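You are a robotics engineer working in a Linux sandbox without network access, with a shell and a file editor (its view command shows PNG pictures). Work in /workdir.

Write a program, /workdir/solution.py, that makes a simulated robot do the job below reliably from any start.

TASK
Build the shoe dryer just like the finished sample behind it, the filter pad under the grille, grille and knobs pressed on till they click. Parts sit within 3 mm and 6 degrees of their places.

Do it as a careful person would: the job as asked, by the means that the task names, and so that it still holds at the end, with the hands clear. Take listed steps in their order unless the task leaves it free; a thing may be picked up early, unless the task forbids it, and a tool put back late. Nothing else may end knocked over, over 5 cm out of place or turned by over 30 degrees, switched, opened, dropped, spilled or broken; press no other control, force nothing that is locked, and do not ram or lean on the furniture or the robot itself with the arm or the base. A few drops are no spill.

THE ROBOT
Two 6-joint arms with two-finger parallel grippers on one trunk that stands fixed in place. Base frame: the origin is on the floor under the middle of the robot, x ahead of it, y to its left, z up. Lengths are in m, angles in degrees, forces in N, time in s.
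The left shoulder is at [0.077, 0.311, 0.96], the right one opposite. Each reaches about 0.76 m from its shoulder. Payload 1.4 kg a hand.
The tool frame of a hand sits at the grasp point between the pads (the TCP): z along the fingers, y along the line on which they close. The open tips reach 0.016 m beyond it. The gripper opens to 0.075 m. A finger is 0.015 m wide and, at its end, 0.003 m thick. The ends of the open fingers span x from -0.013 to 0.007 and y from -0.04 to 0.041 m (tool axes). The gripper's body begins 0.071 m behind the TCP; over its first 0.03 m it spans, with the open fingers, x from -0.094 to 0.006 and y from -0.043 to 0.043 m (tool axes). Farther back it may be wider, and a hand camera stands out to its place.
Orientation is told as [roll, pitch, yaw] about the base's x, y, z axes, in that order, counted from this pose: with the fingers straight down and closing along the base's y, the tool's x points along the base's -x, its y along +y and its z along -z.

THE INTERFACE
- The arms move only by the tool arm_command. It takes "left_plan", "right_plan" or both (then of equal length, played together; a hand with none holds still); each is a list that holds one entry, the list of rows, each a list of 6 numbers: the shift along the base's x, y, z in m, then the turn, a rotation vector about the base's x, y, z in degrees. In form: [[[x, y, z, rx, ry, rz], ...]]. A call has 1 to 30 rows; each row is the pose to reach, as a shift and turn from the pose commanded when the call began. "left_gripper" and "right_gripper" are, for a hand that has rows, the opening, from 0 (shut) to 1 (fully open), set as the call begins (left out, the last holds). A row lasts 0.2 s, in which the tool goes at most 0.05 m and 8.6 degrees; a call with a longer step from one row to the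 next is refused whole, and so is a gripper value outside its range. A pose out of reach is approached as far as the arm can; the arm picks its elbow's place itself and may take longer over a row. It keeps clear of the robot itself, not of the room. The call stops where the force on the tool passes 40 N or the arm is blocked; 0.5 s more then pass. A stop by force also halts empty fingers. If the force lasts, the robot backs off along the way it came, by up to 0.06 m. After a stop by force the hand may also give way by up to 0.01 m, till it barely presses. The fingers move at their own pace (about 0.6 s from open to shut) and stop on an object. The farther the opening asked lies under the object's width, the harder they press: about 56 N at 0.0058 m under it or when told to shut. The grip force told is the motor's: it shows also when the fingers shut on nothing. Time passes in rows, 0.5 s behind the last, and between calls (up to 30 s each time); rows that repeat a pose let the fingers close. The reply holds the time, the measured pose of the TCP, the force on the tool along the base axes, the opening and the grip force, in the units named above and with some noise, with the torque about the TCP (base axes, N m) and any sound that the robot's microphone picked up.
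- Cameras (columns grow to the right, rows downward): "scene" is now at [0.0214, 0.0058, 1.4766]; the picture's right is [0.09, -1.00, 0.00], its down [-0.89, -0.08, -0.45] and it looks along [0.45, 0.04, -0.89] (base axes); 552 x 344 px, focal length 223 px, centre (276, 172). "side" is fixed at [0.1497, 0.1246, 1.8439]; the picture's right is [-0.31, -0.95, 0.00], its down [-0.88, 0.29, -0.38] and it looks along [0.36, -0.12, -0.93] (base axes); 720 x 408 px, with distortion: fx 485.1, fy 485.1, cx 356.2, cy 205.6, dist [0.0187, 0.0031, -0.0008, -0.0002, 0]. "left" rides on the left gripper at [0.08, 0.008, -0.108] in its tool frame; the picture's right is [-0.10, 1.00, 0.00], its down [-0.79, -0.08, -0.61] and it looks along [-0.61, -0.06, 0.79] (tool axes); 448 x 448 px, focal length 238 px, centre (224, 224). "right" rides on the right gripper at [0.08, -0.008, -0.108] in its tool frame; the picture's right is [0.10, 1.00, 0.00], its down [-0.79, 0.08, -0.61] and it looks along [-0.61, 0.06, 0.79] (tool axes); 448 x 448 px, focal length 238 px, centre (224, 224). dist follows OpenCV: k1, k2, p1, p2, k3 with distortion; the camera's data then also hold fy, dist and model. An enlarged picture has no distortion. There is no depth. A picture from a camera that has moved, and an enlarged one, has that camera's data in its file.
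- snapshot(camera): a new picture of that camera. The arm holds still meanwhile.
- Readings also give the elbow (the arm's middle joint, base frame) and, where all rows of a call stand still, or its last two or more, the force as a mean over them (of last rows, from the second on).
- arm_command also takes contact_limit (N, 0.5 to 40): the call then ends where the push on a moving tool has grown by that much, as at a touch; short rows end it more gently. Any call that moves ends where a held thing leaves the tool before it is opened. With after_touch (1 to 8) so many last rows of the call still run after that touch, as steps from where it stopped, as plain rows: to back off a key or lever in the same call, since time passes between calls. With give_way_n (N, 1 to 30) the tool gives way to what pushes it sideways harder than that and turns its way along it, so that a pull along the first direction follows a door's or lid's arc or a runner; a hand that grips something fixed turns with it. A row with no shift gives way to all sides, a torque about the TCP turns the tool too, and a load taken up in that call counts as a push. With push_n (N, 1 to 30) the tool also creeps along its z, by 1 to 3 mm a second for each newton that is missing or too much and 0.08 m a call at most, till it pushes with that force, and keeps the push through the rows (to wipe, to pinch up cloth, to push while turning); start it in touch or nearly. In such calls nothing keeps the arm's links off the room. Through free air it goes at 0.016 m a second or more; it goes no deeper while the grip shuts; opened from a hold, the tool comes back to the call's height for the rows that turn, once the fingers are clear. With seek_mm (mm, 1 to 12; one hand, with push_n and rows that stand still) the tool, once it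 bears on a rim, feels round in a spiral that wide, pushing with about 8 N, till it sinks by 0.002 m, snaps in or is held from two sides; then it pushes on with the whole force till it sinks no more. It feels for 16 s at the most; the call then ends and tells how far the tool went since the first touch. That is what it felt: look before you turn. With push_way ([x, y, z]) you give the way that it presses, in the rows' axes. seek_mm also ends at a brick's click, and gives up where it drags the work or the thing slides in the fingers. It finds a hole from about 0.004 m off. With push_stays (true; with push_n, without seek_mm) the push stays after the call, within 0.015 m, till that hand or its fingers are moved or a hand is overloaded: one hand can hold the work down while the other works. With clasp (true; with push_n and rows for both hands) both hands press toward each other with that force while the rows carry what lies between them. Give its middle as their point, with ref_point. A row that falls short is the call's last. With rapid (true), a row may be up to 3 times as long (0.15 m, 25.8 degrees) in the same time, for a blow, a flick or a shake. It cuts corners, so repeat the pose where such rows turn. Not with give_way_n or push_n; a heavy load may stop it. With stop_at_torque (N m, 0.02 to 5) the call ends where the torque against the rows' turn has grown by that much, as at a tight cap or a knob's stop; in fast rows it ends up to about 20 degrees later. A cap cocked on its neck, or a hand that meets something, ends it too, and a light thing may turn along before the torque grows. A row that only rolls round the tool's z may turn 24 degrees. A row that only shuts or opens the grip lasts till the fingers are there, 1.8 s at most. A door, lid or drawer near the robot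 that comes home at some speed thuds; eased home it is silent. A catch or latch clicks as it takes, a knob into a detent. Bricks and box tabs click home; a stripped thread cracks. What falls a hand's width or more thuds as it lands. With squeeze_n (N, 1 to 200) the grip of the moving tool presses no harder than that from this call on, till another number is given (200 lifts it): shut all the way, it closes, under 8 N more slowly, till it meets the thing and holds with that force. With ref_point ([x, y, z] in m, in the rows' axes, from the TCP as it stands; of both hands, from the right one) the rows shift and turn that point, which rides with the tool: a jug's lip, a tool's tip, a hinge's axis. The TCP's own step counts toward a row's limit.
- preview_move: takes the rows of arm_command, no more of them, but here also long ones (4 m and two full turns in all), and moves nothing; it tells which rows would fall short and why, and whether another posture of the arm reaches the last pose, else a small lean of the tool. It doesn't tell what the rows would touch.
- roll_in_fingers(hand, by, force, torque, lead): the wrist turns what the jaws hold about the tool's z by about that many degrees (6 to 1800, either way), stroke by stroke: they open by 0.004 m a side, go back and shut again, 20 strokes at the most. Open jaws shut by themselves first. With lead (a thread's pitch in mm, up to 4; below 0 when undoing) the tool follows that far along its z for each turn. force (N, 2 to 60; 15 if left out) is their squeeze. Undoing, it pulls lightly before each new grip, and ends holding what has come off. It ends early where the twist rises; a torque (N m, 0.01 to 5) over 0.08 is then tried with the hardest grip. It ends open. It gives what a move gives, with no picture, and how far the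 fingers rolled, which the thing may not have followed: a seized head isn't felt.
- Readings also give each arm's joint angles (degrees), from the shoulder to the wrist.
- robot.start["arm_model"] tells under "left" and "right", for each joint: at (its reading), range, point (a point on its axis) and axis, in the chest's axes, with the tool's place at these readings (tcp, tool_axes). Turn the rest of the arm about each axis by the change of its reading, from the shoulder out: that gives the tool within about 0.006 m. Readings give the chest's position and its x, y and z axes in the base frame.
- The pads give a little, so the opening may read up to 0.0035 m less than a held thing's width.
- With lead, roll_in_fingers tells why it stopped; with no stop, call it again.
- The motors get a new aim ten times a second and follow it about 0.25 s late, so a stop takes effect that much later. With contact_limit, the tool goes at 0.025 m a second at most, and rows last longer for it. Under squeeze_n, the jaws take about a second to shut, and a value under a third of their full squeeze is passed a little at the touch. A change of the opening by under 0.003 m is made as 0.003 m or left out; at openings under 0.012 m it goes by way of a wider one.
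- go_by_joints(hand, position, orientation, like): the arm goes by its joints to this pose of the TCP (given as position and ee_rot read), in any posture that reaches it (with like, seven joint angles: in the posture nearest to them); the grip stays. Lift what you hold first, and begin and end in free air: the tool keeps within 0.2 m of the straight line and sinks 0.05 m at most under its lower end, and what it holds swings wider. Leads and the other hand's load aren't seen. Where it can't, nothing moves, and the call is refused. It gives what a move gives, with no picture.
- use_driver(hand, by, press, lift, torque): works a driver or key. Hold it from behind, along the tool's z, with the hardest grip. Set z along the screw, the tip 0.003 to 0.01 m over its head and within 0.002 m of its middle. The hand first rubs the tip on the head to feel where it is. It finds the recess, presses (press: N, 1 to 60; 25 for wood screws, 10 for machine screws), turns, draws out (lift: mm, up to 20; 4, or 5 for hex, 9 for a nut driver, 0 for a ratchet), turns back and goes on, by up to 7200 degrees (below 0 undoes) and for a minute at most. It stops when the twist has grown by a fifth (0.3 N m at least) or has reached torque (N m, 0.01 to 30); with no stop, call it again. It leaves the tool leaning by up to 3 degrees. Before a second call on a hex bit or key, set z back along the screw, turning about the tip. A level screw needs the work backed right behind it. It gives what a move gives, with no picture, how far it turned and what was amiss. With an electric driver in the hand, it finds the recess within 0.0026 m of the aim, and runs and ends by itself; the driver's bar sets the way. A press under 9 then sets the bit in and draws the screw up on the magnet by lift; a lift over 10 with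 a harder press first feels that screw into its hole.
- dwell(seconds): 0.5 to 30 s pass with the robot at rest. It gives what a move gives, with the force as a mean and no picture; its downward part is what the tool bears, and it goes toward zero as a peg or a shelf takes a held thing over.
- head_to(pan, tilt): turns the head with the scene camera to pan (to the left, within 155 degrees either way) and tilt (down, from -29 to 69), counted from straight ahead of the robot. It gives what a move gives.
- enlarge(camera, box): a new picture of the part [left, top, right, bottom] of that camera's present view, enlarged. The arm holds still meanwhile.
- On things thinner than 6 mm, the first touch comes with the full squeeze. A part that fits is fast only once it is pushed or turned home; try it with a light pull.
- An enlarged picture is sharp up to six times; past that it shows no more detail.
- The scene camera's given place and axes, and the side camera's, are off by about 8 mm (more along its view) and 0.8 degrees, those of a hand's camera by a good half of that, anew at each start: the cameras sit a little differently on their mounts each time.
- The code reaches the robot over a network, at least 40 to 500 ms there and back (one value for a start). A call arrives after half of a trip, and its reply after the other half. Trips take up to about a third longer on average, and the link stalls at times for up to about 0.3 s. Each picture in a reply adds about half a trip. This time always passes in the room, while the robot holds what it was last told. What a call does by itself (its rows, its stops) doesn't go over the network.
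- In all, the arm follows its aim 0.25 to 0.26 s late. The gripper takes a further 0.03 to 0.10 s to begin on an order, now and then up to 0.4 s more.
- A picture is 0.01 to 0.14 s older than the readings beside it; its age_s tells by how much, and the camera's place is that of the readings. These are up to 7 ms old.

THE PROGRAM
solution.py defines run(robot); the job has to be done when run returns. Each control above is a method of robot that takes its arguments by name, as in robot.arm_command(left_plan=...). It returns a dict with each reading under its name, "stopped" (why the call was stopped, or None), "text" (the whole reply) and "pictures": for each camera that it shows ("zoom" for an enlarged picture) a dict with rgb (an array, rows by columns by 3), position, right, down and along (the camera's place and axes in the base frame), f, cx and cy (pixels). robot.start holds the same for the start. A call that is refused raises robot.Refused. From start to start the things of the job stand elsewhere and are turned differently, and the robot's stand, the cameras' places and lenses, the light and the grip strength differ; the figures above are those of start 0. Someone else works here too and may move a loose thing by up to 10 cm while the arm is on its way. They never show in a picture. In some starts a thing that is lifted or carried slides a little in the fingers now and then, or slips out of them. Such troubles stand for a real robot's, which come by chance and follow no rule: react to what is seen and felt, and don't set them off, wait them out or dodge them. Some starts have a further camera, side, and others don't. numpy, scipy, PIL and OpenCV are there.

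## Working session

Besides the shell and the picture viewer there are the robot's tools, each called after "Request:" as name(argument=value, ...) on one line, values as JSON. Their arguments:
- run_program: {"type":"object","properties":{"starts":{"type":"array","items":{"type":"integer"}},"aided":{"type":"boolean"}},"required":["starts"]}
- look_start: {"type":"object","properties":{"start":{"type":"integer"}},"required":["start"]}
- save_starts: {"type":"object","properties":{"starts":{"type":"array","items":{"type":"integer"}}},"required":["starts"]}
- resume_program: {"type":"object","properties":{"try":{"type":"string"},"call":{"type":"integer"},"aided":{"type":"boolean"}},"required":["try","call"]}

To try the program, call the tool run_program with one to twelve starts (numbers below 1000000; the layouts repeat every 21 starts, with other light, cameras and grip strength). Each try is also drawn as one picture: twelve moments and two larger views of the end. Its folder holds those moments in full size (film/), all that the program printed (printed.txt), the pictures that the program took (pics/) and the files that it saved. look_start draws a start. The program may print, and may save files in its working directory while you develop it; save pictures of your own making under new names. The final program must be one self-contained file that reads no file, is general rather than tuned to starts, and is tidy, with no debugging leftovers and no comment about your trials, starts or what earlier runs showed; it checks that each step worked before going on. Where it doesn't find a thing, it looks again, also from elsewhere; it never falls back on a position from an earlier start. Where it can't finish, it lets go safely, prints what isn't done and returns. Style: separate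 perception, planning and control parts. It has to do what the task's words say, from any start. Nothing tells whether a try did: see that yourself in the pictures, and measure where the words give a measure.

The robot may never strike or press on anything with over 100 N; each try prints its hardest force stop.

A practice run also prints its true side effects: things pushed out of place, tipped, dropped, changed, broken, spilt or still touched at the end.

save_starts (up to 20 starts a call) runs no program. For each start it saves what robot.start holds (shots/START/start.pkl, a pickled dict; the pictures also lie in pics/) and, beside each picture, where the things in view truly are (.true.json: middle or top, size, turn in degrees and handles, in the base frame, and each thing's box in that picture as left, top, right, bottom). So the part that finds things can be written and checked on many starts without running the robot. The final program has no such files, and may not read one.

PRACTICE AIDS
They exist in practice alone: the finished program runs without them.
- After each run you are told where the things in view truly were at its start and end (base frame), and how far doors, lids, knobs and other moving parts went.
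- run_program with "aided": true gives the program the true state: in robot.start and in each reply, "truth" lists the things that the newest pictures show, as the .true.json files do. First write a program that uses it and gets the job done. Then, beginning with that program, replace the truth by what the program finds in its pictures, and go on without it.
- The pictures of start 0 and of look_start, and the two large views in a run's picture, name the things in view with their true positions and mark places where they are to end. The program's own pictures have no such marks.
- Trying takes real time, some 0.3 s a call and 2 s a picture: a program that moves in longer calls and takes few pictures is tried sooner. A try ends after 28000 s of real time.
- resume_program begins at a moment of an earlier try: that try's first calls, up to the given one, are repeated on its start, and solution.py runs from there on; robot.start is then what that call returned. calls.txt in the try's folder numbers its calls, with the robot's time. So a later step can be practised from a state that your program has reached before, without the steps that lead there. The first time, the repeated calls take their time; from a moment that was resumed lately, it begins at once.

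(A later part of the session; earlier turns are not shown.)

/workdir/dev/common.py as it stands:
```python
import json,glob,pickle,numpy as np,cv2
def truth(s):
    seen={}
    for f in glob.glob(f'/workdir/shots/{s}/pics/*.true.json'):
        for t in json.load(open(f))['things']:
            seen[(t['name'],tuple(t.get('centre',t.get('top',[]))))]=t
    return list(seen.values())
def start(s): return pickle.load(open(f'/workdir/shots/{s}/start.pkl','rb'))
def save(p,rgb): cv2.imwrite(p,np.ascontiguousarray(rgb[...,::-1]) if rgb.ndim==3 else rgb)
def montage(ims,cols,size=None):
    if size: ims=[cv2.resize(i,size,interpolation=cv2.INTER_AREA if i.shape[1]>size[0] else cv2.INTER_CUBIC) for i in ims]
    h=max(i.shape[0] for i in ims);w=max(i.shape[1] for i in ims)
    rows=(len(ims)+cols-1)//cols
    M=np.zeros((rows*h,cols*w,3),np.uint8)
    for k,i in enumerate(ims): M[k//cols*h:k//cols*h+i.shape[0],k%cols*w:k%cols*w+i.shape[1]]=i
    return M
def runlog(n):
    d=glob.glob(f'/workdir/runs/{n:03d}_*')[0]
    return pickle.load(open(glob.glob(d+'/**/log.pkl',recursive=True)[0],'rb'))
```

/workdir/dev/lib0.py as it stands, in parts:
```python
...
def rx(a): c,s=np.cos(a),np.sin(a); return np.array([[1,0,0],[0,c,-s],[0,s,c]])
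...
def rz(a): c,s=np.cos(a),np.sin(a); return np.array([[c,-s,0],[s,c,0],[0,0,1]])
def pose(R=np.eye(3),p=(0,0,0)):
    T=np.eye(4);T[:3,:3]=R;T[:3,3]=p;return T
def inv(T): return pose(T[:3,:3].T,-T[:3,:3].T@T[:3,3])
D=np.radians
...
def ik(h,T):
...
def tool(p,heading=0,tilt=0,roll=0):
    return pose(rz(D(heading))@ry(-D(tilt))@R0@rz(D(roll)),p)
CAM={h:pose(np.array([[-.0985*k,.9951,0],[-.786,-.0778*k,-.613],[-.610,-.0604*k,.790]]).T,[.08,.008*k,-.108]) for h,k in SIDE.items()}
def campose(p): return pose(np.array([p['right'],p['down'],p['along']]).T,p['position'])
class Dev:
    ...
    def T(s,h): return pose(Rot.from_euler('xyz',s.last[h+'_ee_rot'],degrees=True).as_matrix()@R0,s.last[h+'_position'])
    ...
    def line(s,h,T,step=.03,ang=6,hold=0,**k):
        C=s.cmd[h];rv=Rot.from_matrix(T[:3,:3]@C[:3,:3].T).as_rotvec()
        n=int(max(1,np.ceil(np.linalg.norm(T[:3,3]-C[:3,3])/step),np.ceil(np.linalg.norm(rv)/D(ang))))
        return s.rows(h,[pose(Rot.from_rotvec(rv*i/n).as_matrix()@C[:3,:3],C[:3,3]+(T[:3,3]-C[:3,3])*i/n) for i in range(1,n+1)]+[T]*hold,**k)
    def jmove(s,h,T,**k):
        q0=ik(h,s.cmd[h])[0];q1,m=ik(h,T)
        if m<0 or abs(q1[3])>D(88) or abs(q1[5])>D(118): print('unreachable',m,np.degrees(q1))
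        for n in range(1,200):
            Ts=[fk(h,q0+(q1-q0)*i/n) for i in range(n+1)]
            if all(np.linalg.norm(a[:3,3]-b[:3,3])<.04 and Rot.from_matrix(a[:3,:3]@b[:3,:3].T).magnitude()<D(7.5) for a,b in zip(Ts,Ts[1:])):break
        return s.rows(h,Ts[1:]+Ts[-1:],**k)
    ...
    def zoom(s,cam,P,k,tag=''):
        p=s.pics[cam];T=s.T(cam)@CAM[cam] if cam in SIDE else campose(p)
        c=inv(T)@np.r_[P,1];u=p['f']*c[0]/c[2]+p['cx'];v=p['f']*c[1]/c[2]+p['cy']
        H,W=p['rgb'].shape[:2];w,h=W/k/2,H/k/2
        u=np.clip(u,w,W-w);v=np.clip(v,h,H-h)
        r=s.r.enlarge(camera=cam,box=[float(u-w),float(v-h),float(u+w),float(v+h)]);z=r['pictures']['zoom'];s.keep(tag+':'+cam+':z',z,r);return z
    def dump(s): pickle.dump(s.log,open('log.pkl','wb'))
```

View /workdir/v/a.png

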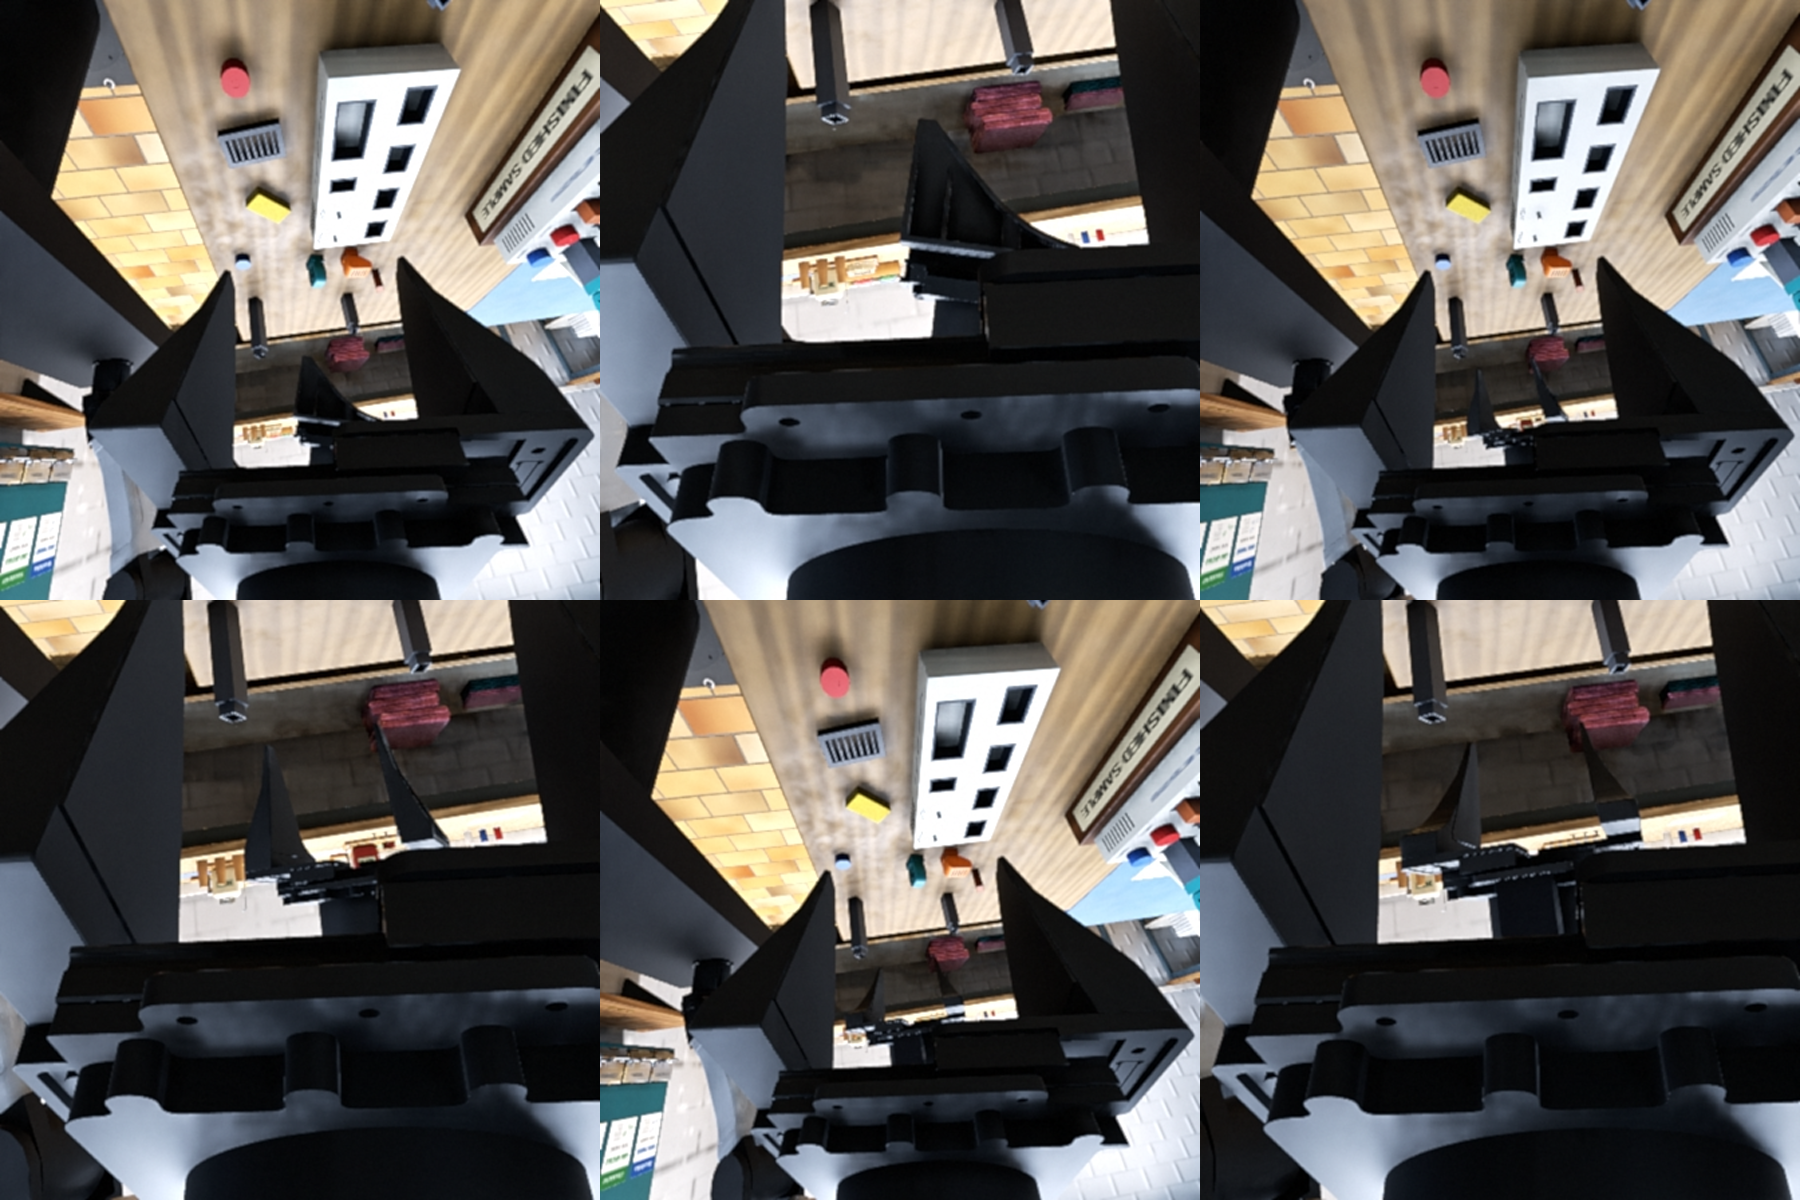

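View /workdir/v/b.png

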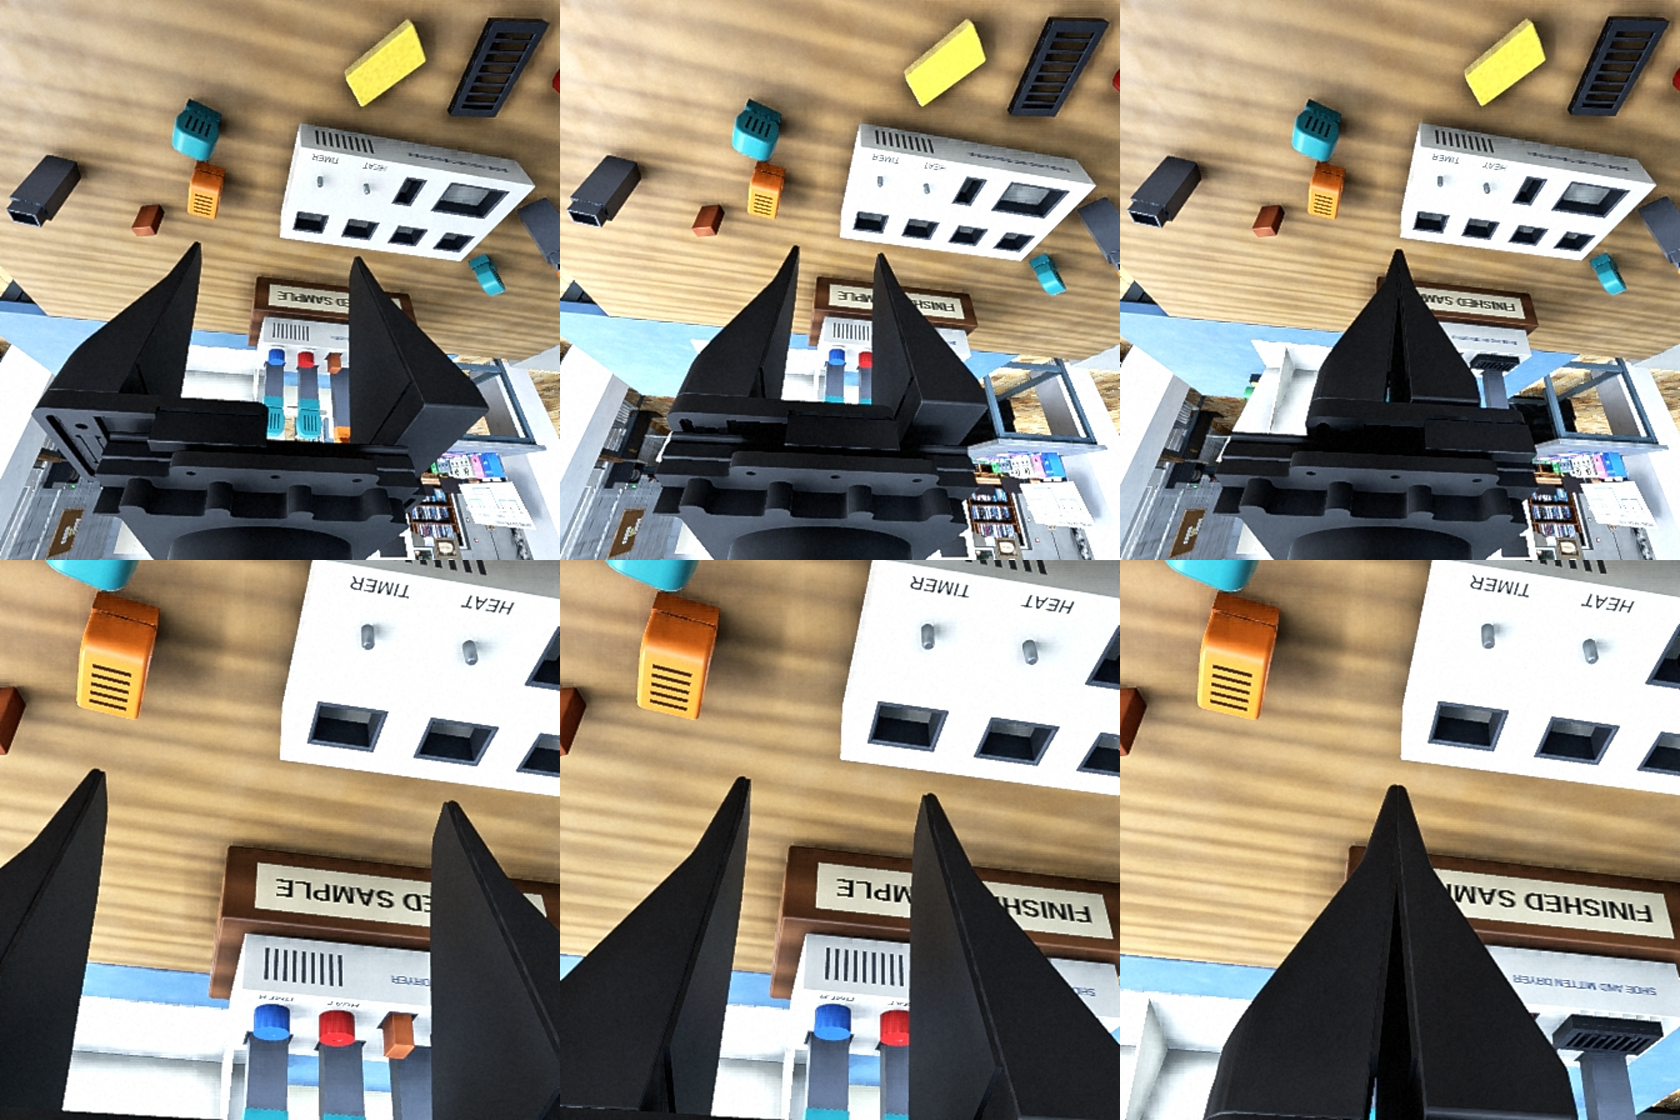

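View /workdir/v/c.png

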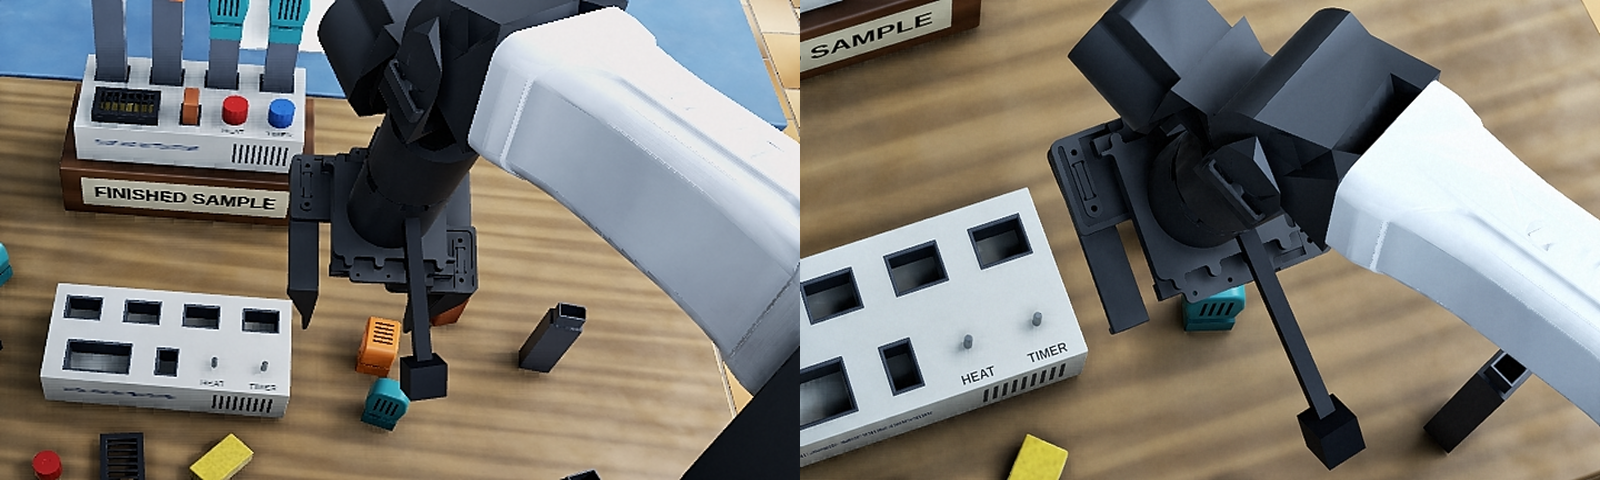

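```bash
cd /workdir/dev; cat > e2.py <<'EOF'
def run(robot):
    d=Dev(robot);rng=np.random.default_rng(1);t0=time.time()
    B=np.array([.52,.03,.78])
    for h in ('right','left'):
        home=d.cmd[h];n=0
        while n<26:
            p=rng.uniform([.25,-.3,.93],[.62,.35,1.03]);T=tool(p,rng.uniform(-110,110),rng.uniform(-15,50))
            T[:3,:3]=T[:3,:3]@rx(D(rng.uniform(-12,12)))
            q,m=ik(h,T)
            if m<.003 or abs(q[3])>D(85) or abs(q[5])>D(112) or abs(q[4])>D(80):continue
            C=T@CAM[h];c=inv(C)@np.r_[B,1];u=c[:2]/c[2]
            if c[2]<.12 or c[2]>.36 or abs(u[0])>.5 or u[1]>-.2 or u[1]<-.6 or C[2,3]<.94:continue
            d.jmove(h,T);n+=1
            k=float(np.clip(1.88*c[2]/.33,1,3))
            d.zoom(h,B,k,'base')
        d.jmove(h,home)
        print(time.time()-t0)
    d.dump()
EOF
cat lib0.py e2.py > ../solution.py
```

```text
(no output)
```

Request:
run_program(starts=[0])

```text
start 0: the program ran to its end; ended at 172 s after 106 calls; force stops 0; side effects: none; picture: runs/006_start0/film.png
truly, at the start (base frame, m): long duct middle [0.531, 0.485, 0.807], turned 52.0 degrees; long duct middle [0.343, -0.328, 0.807], turned -67.0 degrees; short duct middle [0.517, 0.231, 0.787], turned -39.0 degrees; short duct middle [0.558, -0.366, 0.787], turned 82.0 degrees; shoe nozzle middle [0.549, -0.191, 0.763], turned 82.0 degrees; shoe nozzle middle [0.576, 0.348, 0.763], turned 89.0 degrees; mitten nozzle middle [0.627, 0.24, 0.769], turned 59.0 degrees; mitten nozzle middle [0.472, -0.196, 0.769], turned 73.0 degrees; filter pad middle [0.395, -0.033, 0.749], turned -42.0 degrees; cedar block middle [0.61, -0.271, 0.762], turned 17.0 degrees; filter grille middle [0.384, 0.065, 0.746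], turned -172.0 degrees; heat knob middle [0.375, 0.139, 0.749], turned -58.0 degrees; timer knob middle [0.339, -0.163, 0.749], turned -98.0 degrees
truly, at the end (base frame, m): long duct middle [0.531, 0.485, 0.807], turned 52.0 degrees; long duct middle [0.343, -0.328, 0.807], turned -67.0 degrees; short duct middle [0.517, 0.231, 0.787], turned -39.0 degrees; short duct middle [0.558, -0.366, 0.787], turned 82.0 degrees; shoe nozzle middle [0.549, -0.191, 0.763], turned 82.0 degrees; shoe nozzle middle [0.576, 0.348, 0.763], turned 89.0 degrees; mitten nozzle middle [0.627, 0.24, 0.769], turned 59.0 degrees; mitten nozzle middle [0.472, -0.196, 0.769], turned 73.0 degrees; filter pad middle [0.395, -0.033, 0.749], turned -42.0 degrees; cedar block middle [0.61, -0.271, 0.762], turned 17.0 degrees; filter grille middle [0.384, 0.065, 0.746], turned -172.0 degrees; heat knob middle [0.375, 0.139, 0.749], turned -58.0 degrees; timer knob middle [0.339, -0.163, 0.749], turned -98.0 degrees
48.44168186187744
93.86266493797302
```

```bash
cd /workdir/dev; python3 -c "
from common import *
L=runlog(6)
ims=[l['pic']['rgb'] for l in L]
save('/workdir/v/a.png',montage(ims[::3],6,(260,260)))
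"
```

```text
(no output)
```

View /workdir/v/a.png

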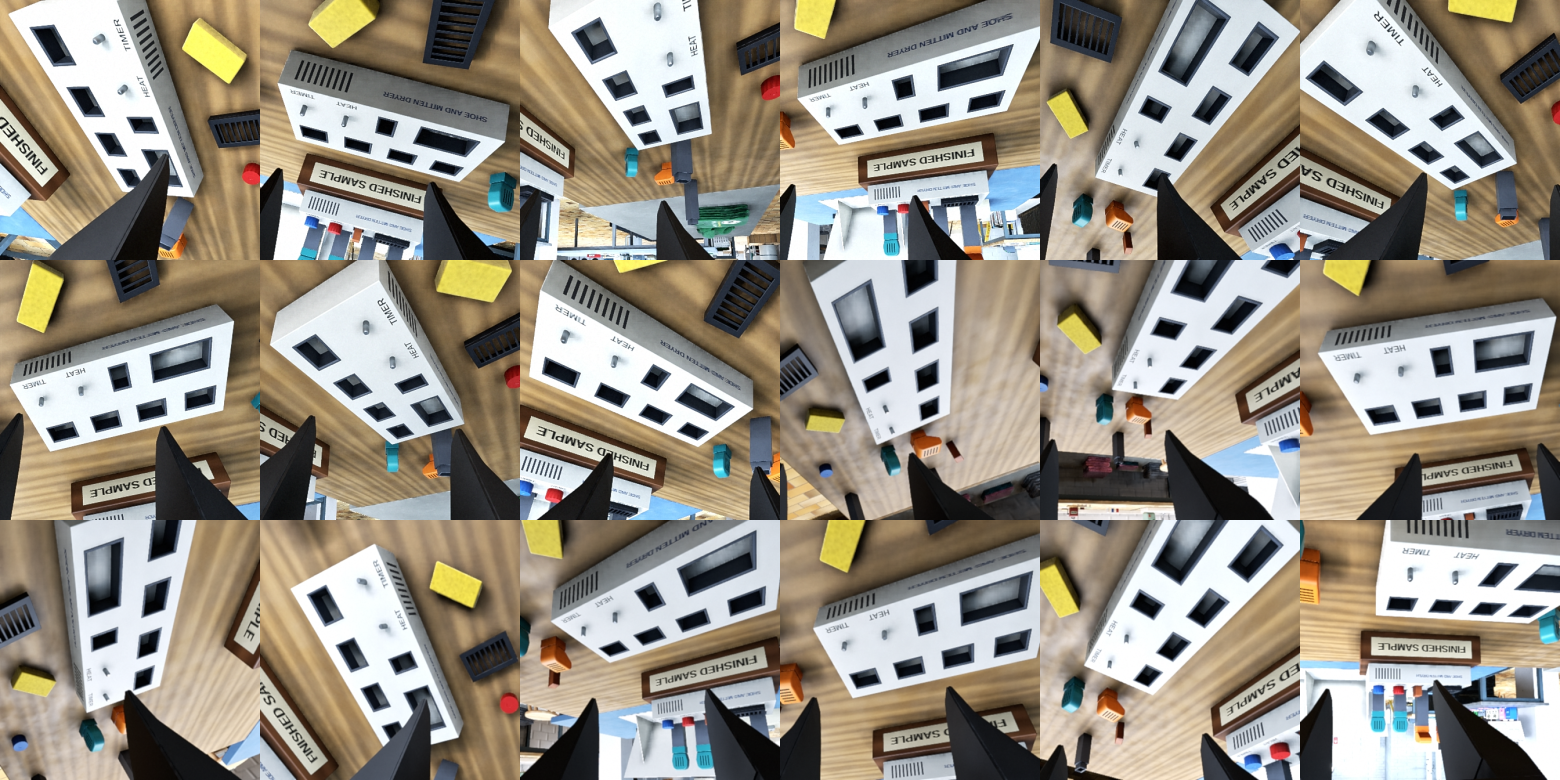

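```bash
cd /workdir/dev; cat > m0.py <<'EOF'
from common import *
im=cv2.imread('/workdir/runs/003_start0/pics/004_zoom.png')[...,::-1]
s=720/900;t=411/540
src=np.array([[1043-900,749-540],[1564-900,583-540],[1657-900,836-540],[1122-900,1013-540]],float)*[s,t]
k=6;o=30
dst=np.array([[0,0],[250,0],[250,124],[0,124]],float)*k+o
H=cv2.getPerspectiveTransform(src.astype('f4')-.5,dst.astype('f4'))
r=cv2.warpPerspective(im,H,(250*k+2*o,124*k+2*o),flags=cv2.INTER_CUBIC).copy()
for u in range(-120,121,10):
    x=int((u+125)*k+o);cv2.line(r,(x,0),(x,r.shape[0]),(255,0,0),1) if u%20==0 else cv2.line(r,(x,0),(x,25),(255,0,0),1);cv2.putText(r,str(u),(x+2,12),0,.4,(255,255,255))
for v in range(-60,61,10):
    y=int((62-v)*k+o);cv2.line(r,(0,y),(r.shape[1],y),(255,0,0),1) if v%20==0 else cv2.line(r,(0,y),(25,y),(255,0,0),1);cv2.putText(r,str(v),(0,y-2),0,.4,(255,255,255))
save('/workdir/v/a.png',r)
EOF
python3 m0.py
```

```text
(no output)
```

View /workdir/v/a.png

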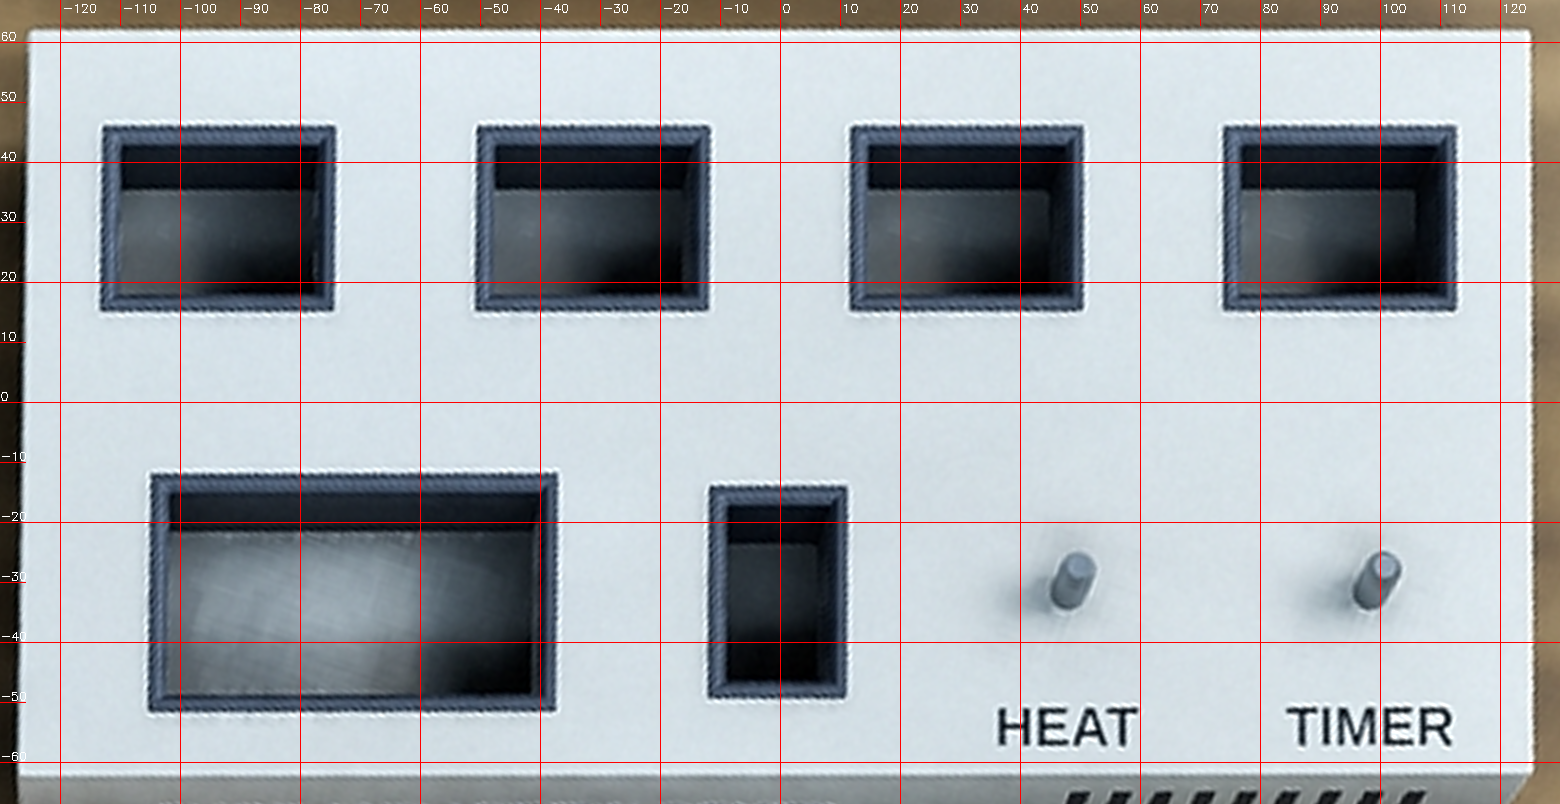

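```bash
cd /workdir/dev; cat > vis0.py <<'EOF'
from lib0 import *
from scipy.spatial import ConvexHull
MM=1e-3
def twist(x): return pose(Rot.from_rotvec(x[3:]).as_matrix(),x[:3])
def untwist(T): return np.r_[T[:3,3],Rot.from_matrix(T[:3,:3]).as_rotvec()]
def apply(T,P): return P@T[:3,:3].T+T[:3,3]
def rect(w,d,z,u=0,v=0): return np.array([[u-w/2,v-d/2,z],[u+w/2,v-d/2,z],[u+w/2,v+d/2,z],[u-w/2,v+d/2,z]],float)
def box(w,d,z0,z1,u=0,v=0): return np.vstack([rect(w,d,z0,u,v),rect(w,d,z1,u,v)])
def ring(r,z,u=0,v=0,n=24):
    a=np.arange(n)*2*np.pi/n;return np.c_[u+r*np.cos(a),v+r*np.sin(a),np.full(n,z)]
def rounded(P,r,n=60):
    i=np.arange(n)+.5;z=1-2*i/n;a=i*np.pi*(3-5**.5);S=np.c_[np.sqrt(1-z*z)*np.cos(a),np.sqrt(1-z*z)*np.sin(a),z]
    S=np.vstack([S,np.eye(3),-np.eye(3)])
    return (P[:,None]+r*S).reshape(-1,3)
class Shape:
    def __init__(s,solids=(),marks=(),smooth=(),hidden=()):
        V=[];E=[];N=[];K=[];s.planes=[];s.solids=[];n=0
        for P,sharp in [(P,True) for P in solids]+[(P,False) for P in smooth]:
            P=P*MM;h=ConvexHull(P);eq=h.equations
            s.planes.append(eq[np.unique(eq.round(4),axis=0,return_index=True)[1]]);s.solids.append(P[h.vertices])
            for f,(tri,nb) in enumerate(zip(h.simplices,h.neighbors)):
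                for k,g in enumerate(nb):
                    c=eq[f,:3]@eq[g,:3]
                    if g>f and c<.99999:
                        E.append(np.delete(tri,k)+n);N.append([eq[f,:3],eq[g,:3]]);K.append(sharp and c<.8)
            V.append(P);n+=len(P)
        for P,nrm in marks:
            P=P*MM;m=len(P);nrm=np.array(nrm,float)
            for k in range(m if m>2 else 1):
                E.append([n+k,n+(k+1)%m]);N.append([nrm,nrm] if nrm.ndim==1 else [nrm[k],nrm[k]]);K.append(True)
            V.append(P);n+=m
        s.V=np.vstack(V);s.E=np.array(E);s.N=np.array(N);s.sharp=np.array(K)
class View:
    def __init__(s,p,T=None):
        s.rgb=p['rgb'];s.T=campose(p) if T is None else T;s.f=p['f'];s.c=np.array([p['cx'],p['cy']])-.5
        s.size=np.array(s.rgb.shape[1::-1]);s.im=cv2.GaussianBlur(s.rgb.astype('f4'),(0,0),.8)
    def proj(s,Pc): return Pc[:,:2]/np.maximum(Pc[:,2:],1e-3)*s.f+s.c
def blocked(P,eye,planes,skip=.0006):
    d=eye-P;L=np.linalg.norm(d,axis=1);out=np.zeros(len(P),bool)
    for eq in planes:
        a=P@eq[:,:3].T+eq[:,3]+5e-5;b=(d/L[:,None])@eq[:,:3].T
        with np.errstate(all='ignore'): t=-a/b
        t0=np.where(b<0,t,-9).max(1);t1=np.where(b>=0,t,9).min(1)
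        out|=(np.maximum(t0,skip)<np.minimum(t1,L))
    return out
def samples(sh,T,v,occ=(),gap=5,nmax=700):
    M=inv(v.T)@T;eye=inv(M)[:3,3];A,B=sh.V[sh.E[:,0]],sh.V[sh.E[:,1]]
    fc=np.einsum('ekj,ej->ek',sh.N,eye-A)>0
    sil=fc[:,0]!=fc[:,1];e=np.flatnonzero(sil|(fc[:,0]&sh.sharp))
    Ac,Bc=apply(M,A[e]),apply(M,B[e]);L=np.linalg.norm(v.proj(Ac)-v.proj(Bc),axis=1)*(np.minimum(Ac[:,2],Bc[:,2])>.01)
    L=np.minimum(L,3000);cum=np.r_[0,np.cumsum(L)];x=np.arange(gap/2,cum[-1],gap);k=np.searchsorted(cum,x)-1;t=(x-cum[k])/L[k];e=e[k]
    P=A[e]+t[:,None]*(B[e]-A[e]);uv=v.proj(apply(M,P));ok=((uv>4)&(uv<v.size-5)).all(1)
    e,t,P=e[ok],t[ok],P[ok]
    st=max(1,len(e)//nmax);e,t,P=e[::st],t[::st],P[::st]
    ok=~blocked(P,eye,sh.planes)
    for o,To in occ:
        X=inv(To)@T;ok&=~blocked(apply(X,P),apply(X,eye),o.planes)
    e,t,P=e[ok],t[ok],P[ok];uv=v.proj(apply(M,P));d=B[e]-A[e];d/=np.linalg.norm(d,axis=1)[:,None]
    tg=v.proj(apply(M,P+d*1e-4))-uv;tg/=np.linalg.norm(tg,axis=1)[:,None]+1e-12
    return dict(e=e,t=t,P=P,uv=uv,n=np.c_[tg[:,1],-tg[:,0]],sil=sil[e])
def search(v,S,rad):
    uv,n=S['uv'],S['n'];R=int(np.ceil(rad*2))+2;o=np.arange(-R,R+1)*1.;tg=np.c_[-n[:,1],n[:,0]];pr=0
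    for w in(-1.5,0,1.5):
        g=(uv+w*tg)[:,None]+o[None,:,None]*n[:,None]
        pr=pr+cv2.remap(v.im,g[...,0].astype('f4'),g[...,1].astype('f4'),cv2.INTER_LINEAR,borderMode=cv2.BORDER_REPLICATE)/3
    G=np.linalg.norm(pr[:,2:]-pr[:,:-2],axis=2)/(np.linalg.norm(pr[:,2:]+pr[:,:-2],axis=2)/2+60)**.5*14;o=o[1:-1]
    pk=np.zeros_like(G);pk[:,1:-1]=G[:,1:-1]*((G[:,1:-1]>=G[:,2:])&(G[:,1:-1]>G[:,:-2]))
    k=np.argmax(np.sqrt(np.maximum(pk-5,0))*np.exp(-.5*(o/rad)**2),1).clip(1,len(o)-2);i=np.arange(len(k))
    a,b,c=G[i,k-1],G[i,k],G[i,k+1];off=o[k]+np.clip(.5*(a-c)/np.minimum(a-2*b+c,-1e-6),-.5,.5)
    return off,np.clip((pk[i,k]-5)/25,0,1)
def jac(v,T,P,n):
    M=inv(v.T)@T;C=apply(M,P);z=C[:,2:]
    g=np.c_[n,-(n*C[:,:2]/z).sum(1)]*v.f/z@M[:3,:3]
    return np.c_[g,np.cross(P,g)]
def fit(sh,T0,views,sig,occ=(),rads=(10,7,5,3,2,1.5,1.5),T=None):
    T=T0 if T is None else T;W=np.diag(1/np.array(sig)**2)
    for rad in rads:
        obs=[]
        for v in views:
            S=samples(sh,T,v,occ)
            if len(S['P'])<3:continue
            off,w=search(v,S,rad);obs.append((v,S,S['uv']+off[:,None]*S['n'],w))
        for it in range(4):
            H=W.copy();b=-W@untwist(inv(T0)@T);good=tot=0;rs=[]
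            for v,S,tgt,w in obs:
                r=((tgt-v.proj(apply(inv(v.T)@T,S['P'])))*S['n']).sum(1);J=jac(v,T,S['P'],S['n'])
                ww=w/(1+(r/(rad*(.8 if it<2 else .45)))**2)**2/4
                H+=J.T@(J*ww[:,None]);b+=J.T@(ww*r);good+=(np.minimum(w*3,1)*(abs(r)<1.2)).sum();tot+=len(r);rs.append(r)
            T=T@twist(np.linalg.solve(H,b))
    return dict(T=T,cov=np.linalg.inv(H),q=good/max(tot,1),n=tot,obs=obs,rs=rs)
def coarse(sh,T,v,R=50,occ=(),blur=3):
    S=samples(sh,T,v,occ,gap=7,nmax=200)
    if not hasattr(v,'og'):
        gx,gy=cv2.Sobel(v.im,-1,1,0)/8,cv2.Sobel(v.im,-1,0,1)/8;a,b,c=(gx*gx).sum(2),(gx*gy).sum(2),(gy*gy).sum(2)
        m=np.sqrt(a+c);th=.5*np.arctan2(2*b,a-c);m=m/(m+12)
        v.og=[cv2.GaussianBlur(cv2.dilate(m*np.cos(th-k*np.pi/8)**8,np.ones((2*blur+1,)*2)),(0,0),blur*.7) for k in range(8)]
    og=[np.pad(g,R,constant_values=.15) for g in v.og];acc=np.zeros((2*R+1,)*2,'f4')
    for (x,y),n in zip(S['uv'].round().astype(int),S['n']): acc+=og[int(np.round(np.arctan2(n[1],n[0])*8/np.pi))%8][y:y+2*R+1,x:x+2*R+1]
    y,x=np.unravel_index(acc.argmax(),acc.shape);m=S['uv'].mean(0)
    a=np.r_[(m-v.c)/v.f,1];b=np.r_[(m+[x-R,y-R]-v.c)/v.f,1]
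    X=v.T@pose(Rot.align_vectors([b],[a])[0].as_matrix())@inv(v.T)
    return X@T,acc.max()/max(len(S['P']),1)
def draw(v,items,k=2):
    im=cv2.resize(v.rgb,None,fx=k,fy=k,interpolation=cv2.INTER_CUBIC)
    for sh,T,*o in items:
        for p in samples(sh,T,v,o[0] if o else (),gap=3,nmax=4000)['uv']: cv2.circle(im,tuple(((p+.5)*k*16-8).astype(int)),12,(0,255,0),-1,cv2.LINE_AA,4)
    return im
def calib(make,par,data,free=None,iters=4,rads=(3,2,1.5)):
    """data: list of dict(T,views,sig,occ); fits the shape's numbers and the poses."""
    free=free or list(par)
    for it in range(iters):
        sh=make(par);dV=[(make({**par,k:par[k]+.01}).V-sh.V)/.01 for k in free];H=np.eye(len(free))*.3;b=np.zeros(len(free));qs=[]
        for d in data:
            F=fit(sh,d.get('T0',d['T']),d['views'],d['sig'],d.get('occ',()),rads,T=d['T']);d['T']=T=F['T'];d['F']=F;qs.append(F['q'])
            Js=[];ws=[];rs=[]
            for (v,S,tgt,w),r in zip(F['obs'],F['rs']):
                J=jac(v,T,S['P'],S['n']);e=sh.E[S['e']];t=S['t'][:,None]
                Js.append(np.c_[J,np.array([((x[e[:,0]]*(1-t)+x[e[:,1]]*t)*J[:,:3]).sum(1) for x in dV]).T]);ws.append(w/(1+(r/rads[-1])**2)**2);rs.append(r)
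            if not Js or F['q']<.4: continue
            J,w,r=np.vstack(Js),np.concatenate(ws),np.concatenate(rs);A=J.T@(J*w[:,None]);g=J.T@(w*r)
            A[:6,:6]+=np.diag(4/np.array(d['sig'])**2);K=A[6:,:6]@np.linalg.inv(A[:6,:6])
            H+=A[6:,6:]-K@A[:6,6:];b+=g[6:]
        dp=np.linalg.solve(H,b)
        for k,x in zip(free,dp): par[k]=round(float(par[k]+x),2)
        print('q',np.round(np.mean(qs),3),np.round(np.min(qs),2),'max step',abs(dp).max().round(2))
    print(par);return par
EOF
cat > m1.py <<'EOF'
from common import *
from vis0 import *
def base(p):
    holes=[(u*p['du'],p['vb'],p['sw'],p['sd']) for u in(-1.5,-.5,.5,1.5)]+[(p['uw'],p['vf'],p['ww'],p['wd']),(p['uc'],p['vf'],p['cw'],p['cd'])]
    marks=[(rect(w,d,p['zr'],u,v),[0,0,1]) for u,v,w,d in holes]
    pins=[np.vstack([ring(p['pr'],0,u,p['vp'],12),ring(p['pr'],p['ph'],u,p['vp'],12)]) for u in(p['u1'],p['u2'])]
    return Shape([box(p['W'],p['Dp'],-p['H'],0)],marks,pins)
par=dict(du=62,vb=31,sw=38.6,sd=30.6,uw=-71,vf=-31.5,ww=67.5,wd=39.5,uc=0,cw=22.8,cd=35,zr=0.01,pr=3,ph=12.5,vp=-31.5,u1=48,u2=98,W=250,Dp=124,H=50)
if __name__=='__main__':
    L=runlog(6);sh=base(par);TB=pose(rz(-np.pi/2),[.52,.03,.79]);data=[];t=time.time()
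    for l in L:
        v=View(l['pic']);T,s=coarse(sh,TB,v,70);sig=[.05]*3+[.2]*3
        F=fit(sh,T,[v],sig,rads=(14,10,10,7,5,3,2,1.5))
        data.append(dict(T=F['T'],views=[v],sig=sig));print(round(F['q'],2),end=' ')
    print(time.time()-t)
    calib(base,par,data,[k for k in par if k!='W'])
    sh=base(par)
    print([round(d['F']['q'],2) for d in data])
    save('/workdir/v/a.png',montage([draw(d['views'][0],[(sh,d['T'])]) for d in (data[0],data[30])],2))
    pickle.dump([(TB@inv(d['T'])@d['views'][0].T,d['F']['q'],d['F']['cov']) for d in data],open('cams6.pkl','wb'))
EOF
python3 m1.py
```

```text
0.77 0.98 0.79 0.97 0.98 0.95 0.93 0.82 0.94 0.98 0.88 0.99 0.92 0.85 0.75 0.87 0.93 0.85 0.89 0.84 0.89 0.87 0.81 0.88 0.98 0.76 0.95 0.3 0.81 0.97 0.87 0.93 0.25 0.85 0.88 0.78 0.84 0.9 0.95 0.59 0.83 0.85 0.92 0.81 0.85 0.83 0.97 0.84 0.89 0.8 0.9 0.92 7.396573781967163
q 0.854 0.24 max step 0.57
q 0.869 0.27 max step 0.23
q 0.87 0.26 max step 0.16
q 0.87 0.26 max step 0.13
{'du': 62.17, 'vb': 30.35, 'sw': 38.38, 'sd': 30.3, 'uw': -70.2, 'vf': -31.48, 'ww': 66.96, 'wd': 38.99, 'uc': -0.01, 'cw': 22.57, 'cd': 34.74, 'zr': 0.36, 'pr': 2.82, 'ph': 11.77, 'vp': -31.49, 'u1': 48.25, 'u2': 98.28, 'W': 250, 'Dp': 123.53, 'H': 49.87}
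[np.float32(0.78), np.float32(0.98), np.float32(0.88), np.float32(0.98), np.float32(0.98), np.float32(0.95), np.float32(0.95), np.float32(0.79), np.float32(0.91), np.float32(0.99), np.float32(0.91), np.float32(0.97), np.float32(0.96), np.float32(0.83), np.float32(0.7), np.float32(0.87), np.float32(0.93), np.float32(0.85), np.float32(0.86), np.float32(0.85), np.float32(0.99), np.float32(0.88), np.float32(0.81), np.float32(0.89), np.float32(0.98), np.float32(0.8), np.float32(0.95), np.float32(0.31), np.float32(0.87), np.float32(0.98), np.float32(0.91), np.float32(0.9), np.float32(0.26), np.float32(0.86), np.float32(0.86), np.float32(0.84), np.float32(0.91), np.float32(0.9), np.float32(0.99), np.float32(0.61), np.float32(0.89), np.float32(0.89), np.float32(0.96), np.float32(0.88), np.float32(0.88), np.float32(0.89), np.float32(0.99), np.float32(0.85), np.float32(0.92), np.float32(0.81), np.float32(0.94), np.float32(0.94)]
```

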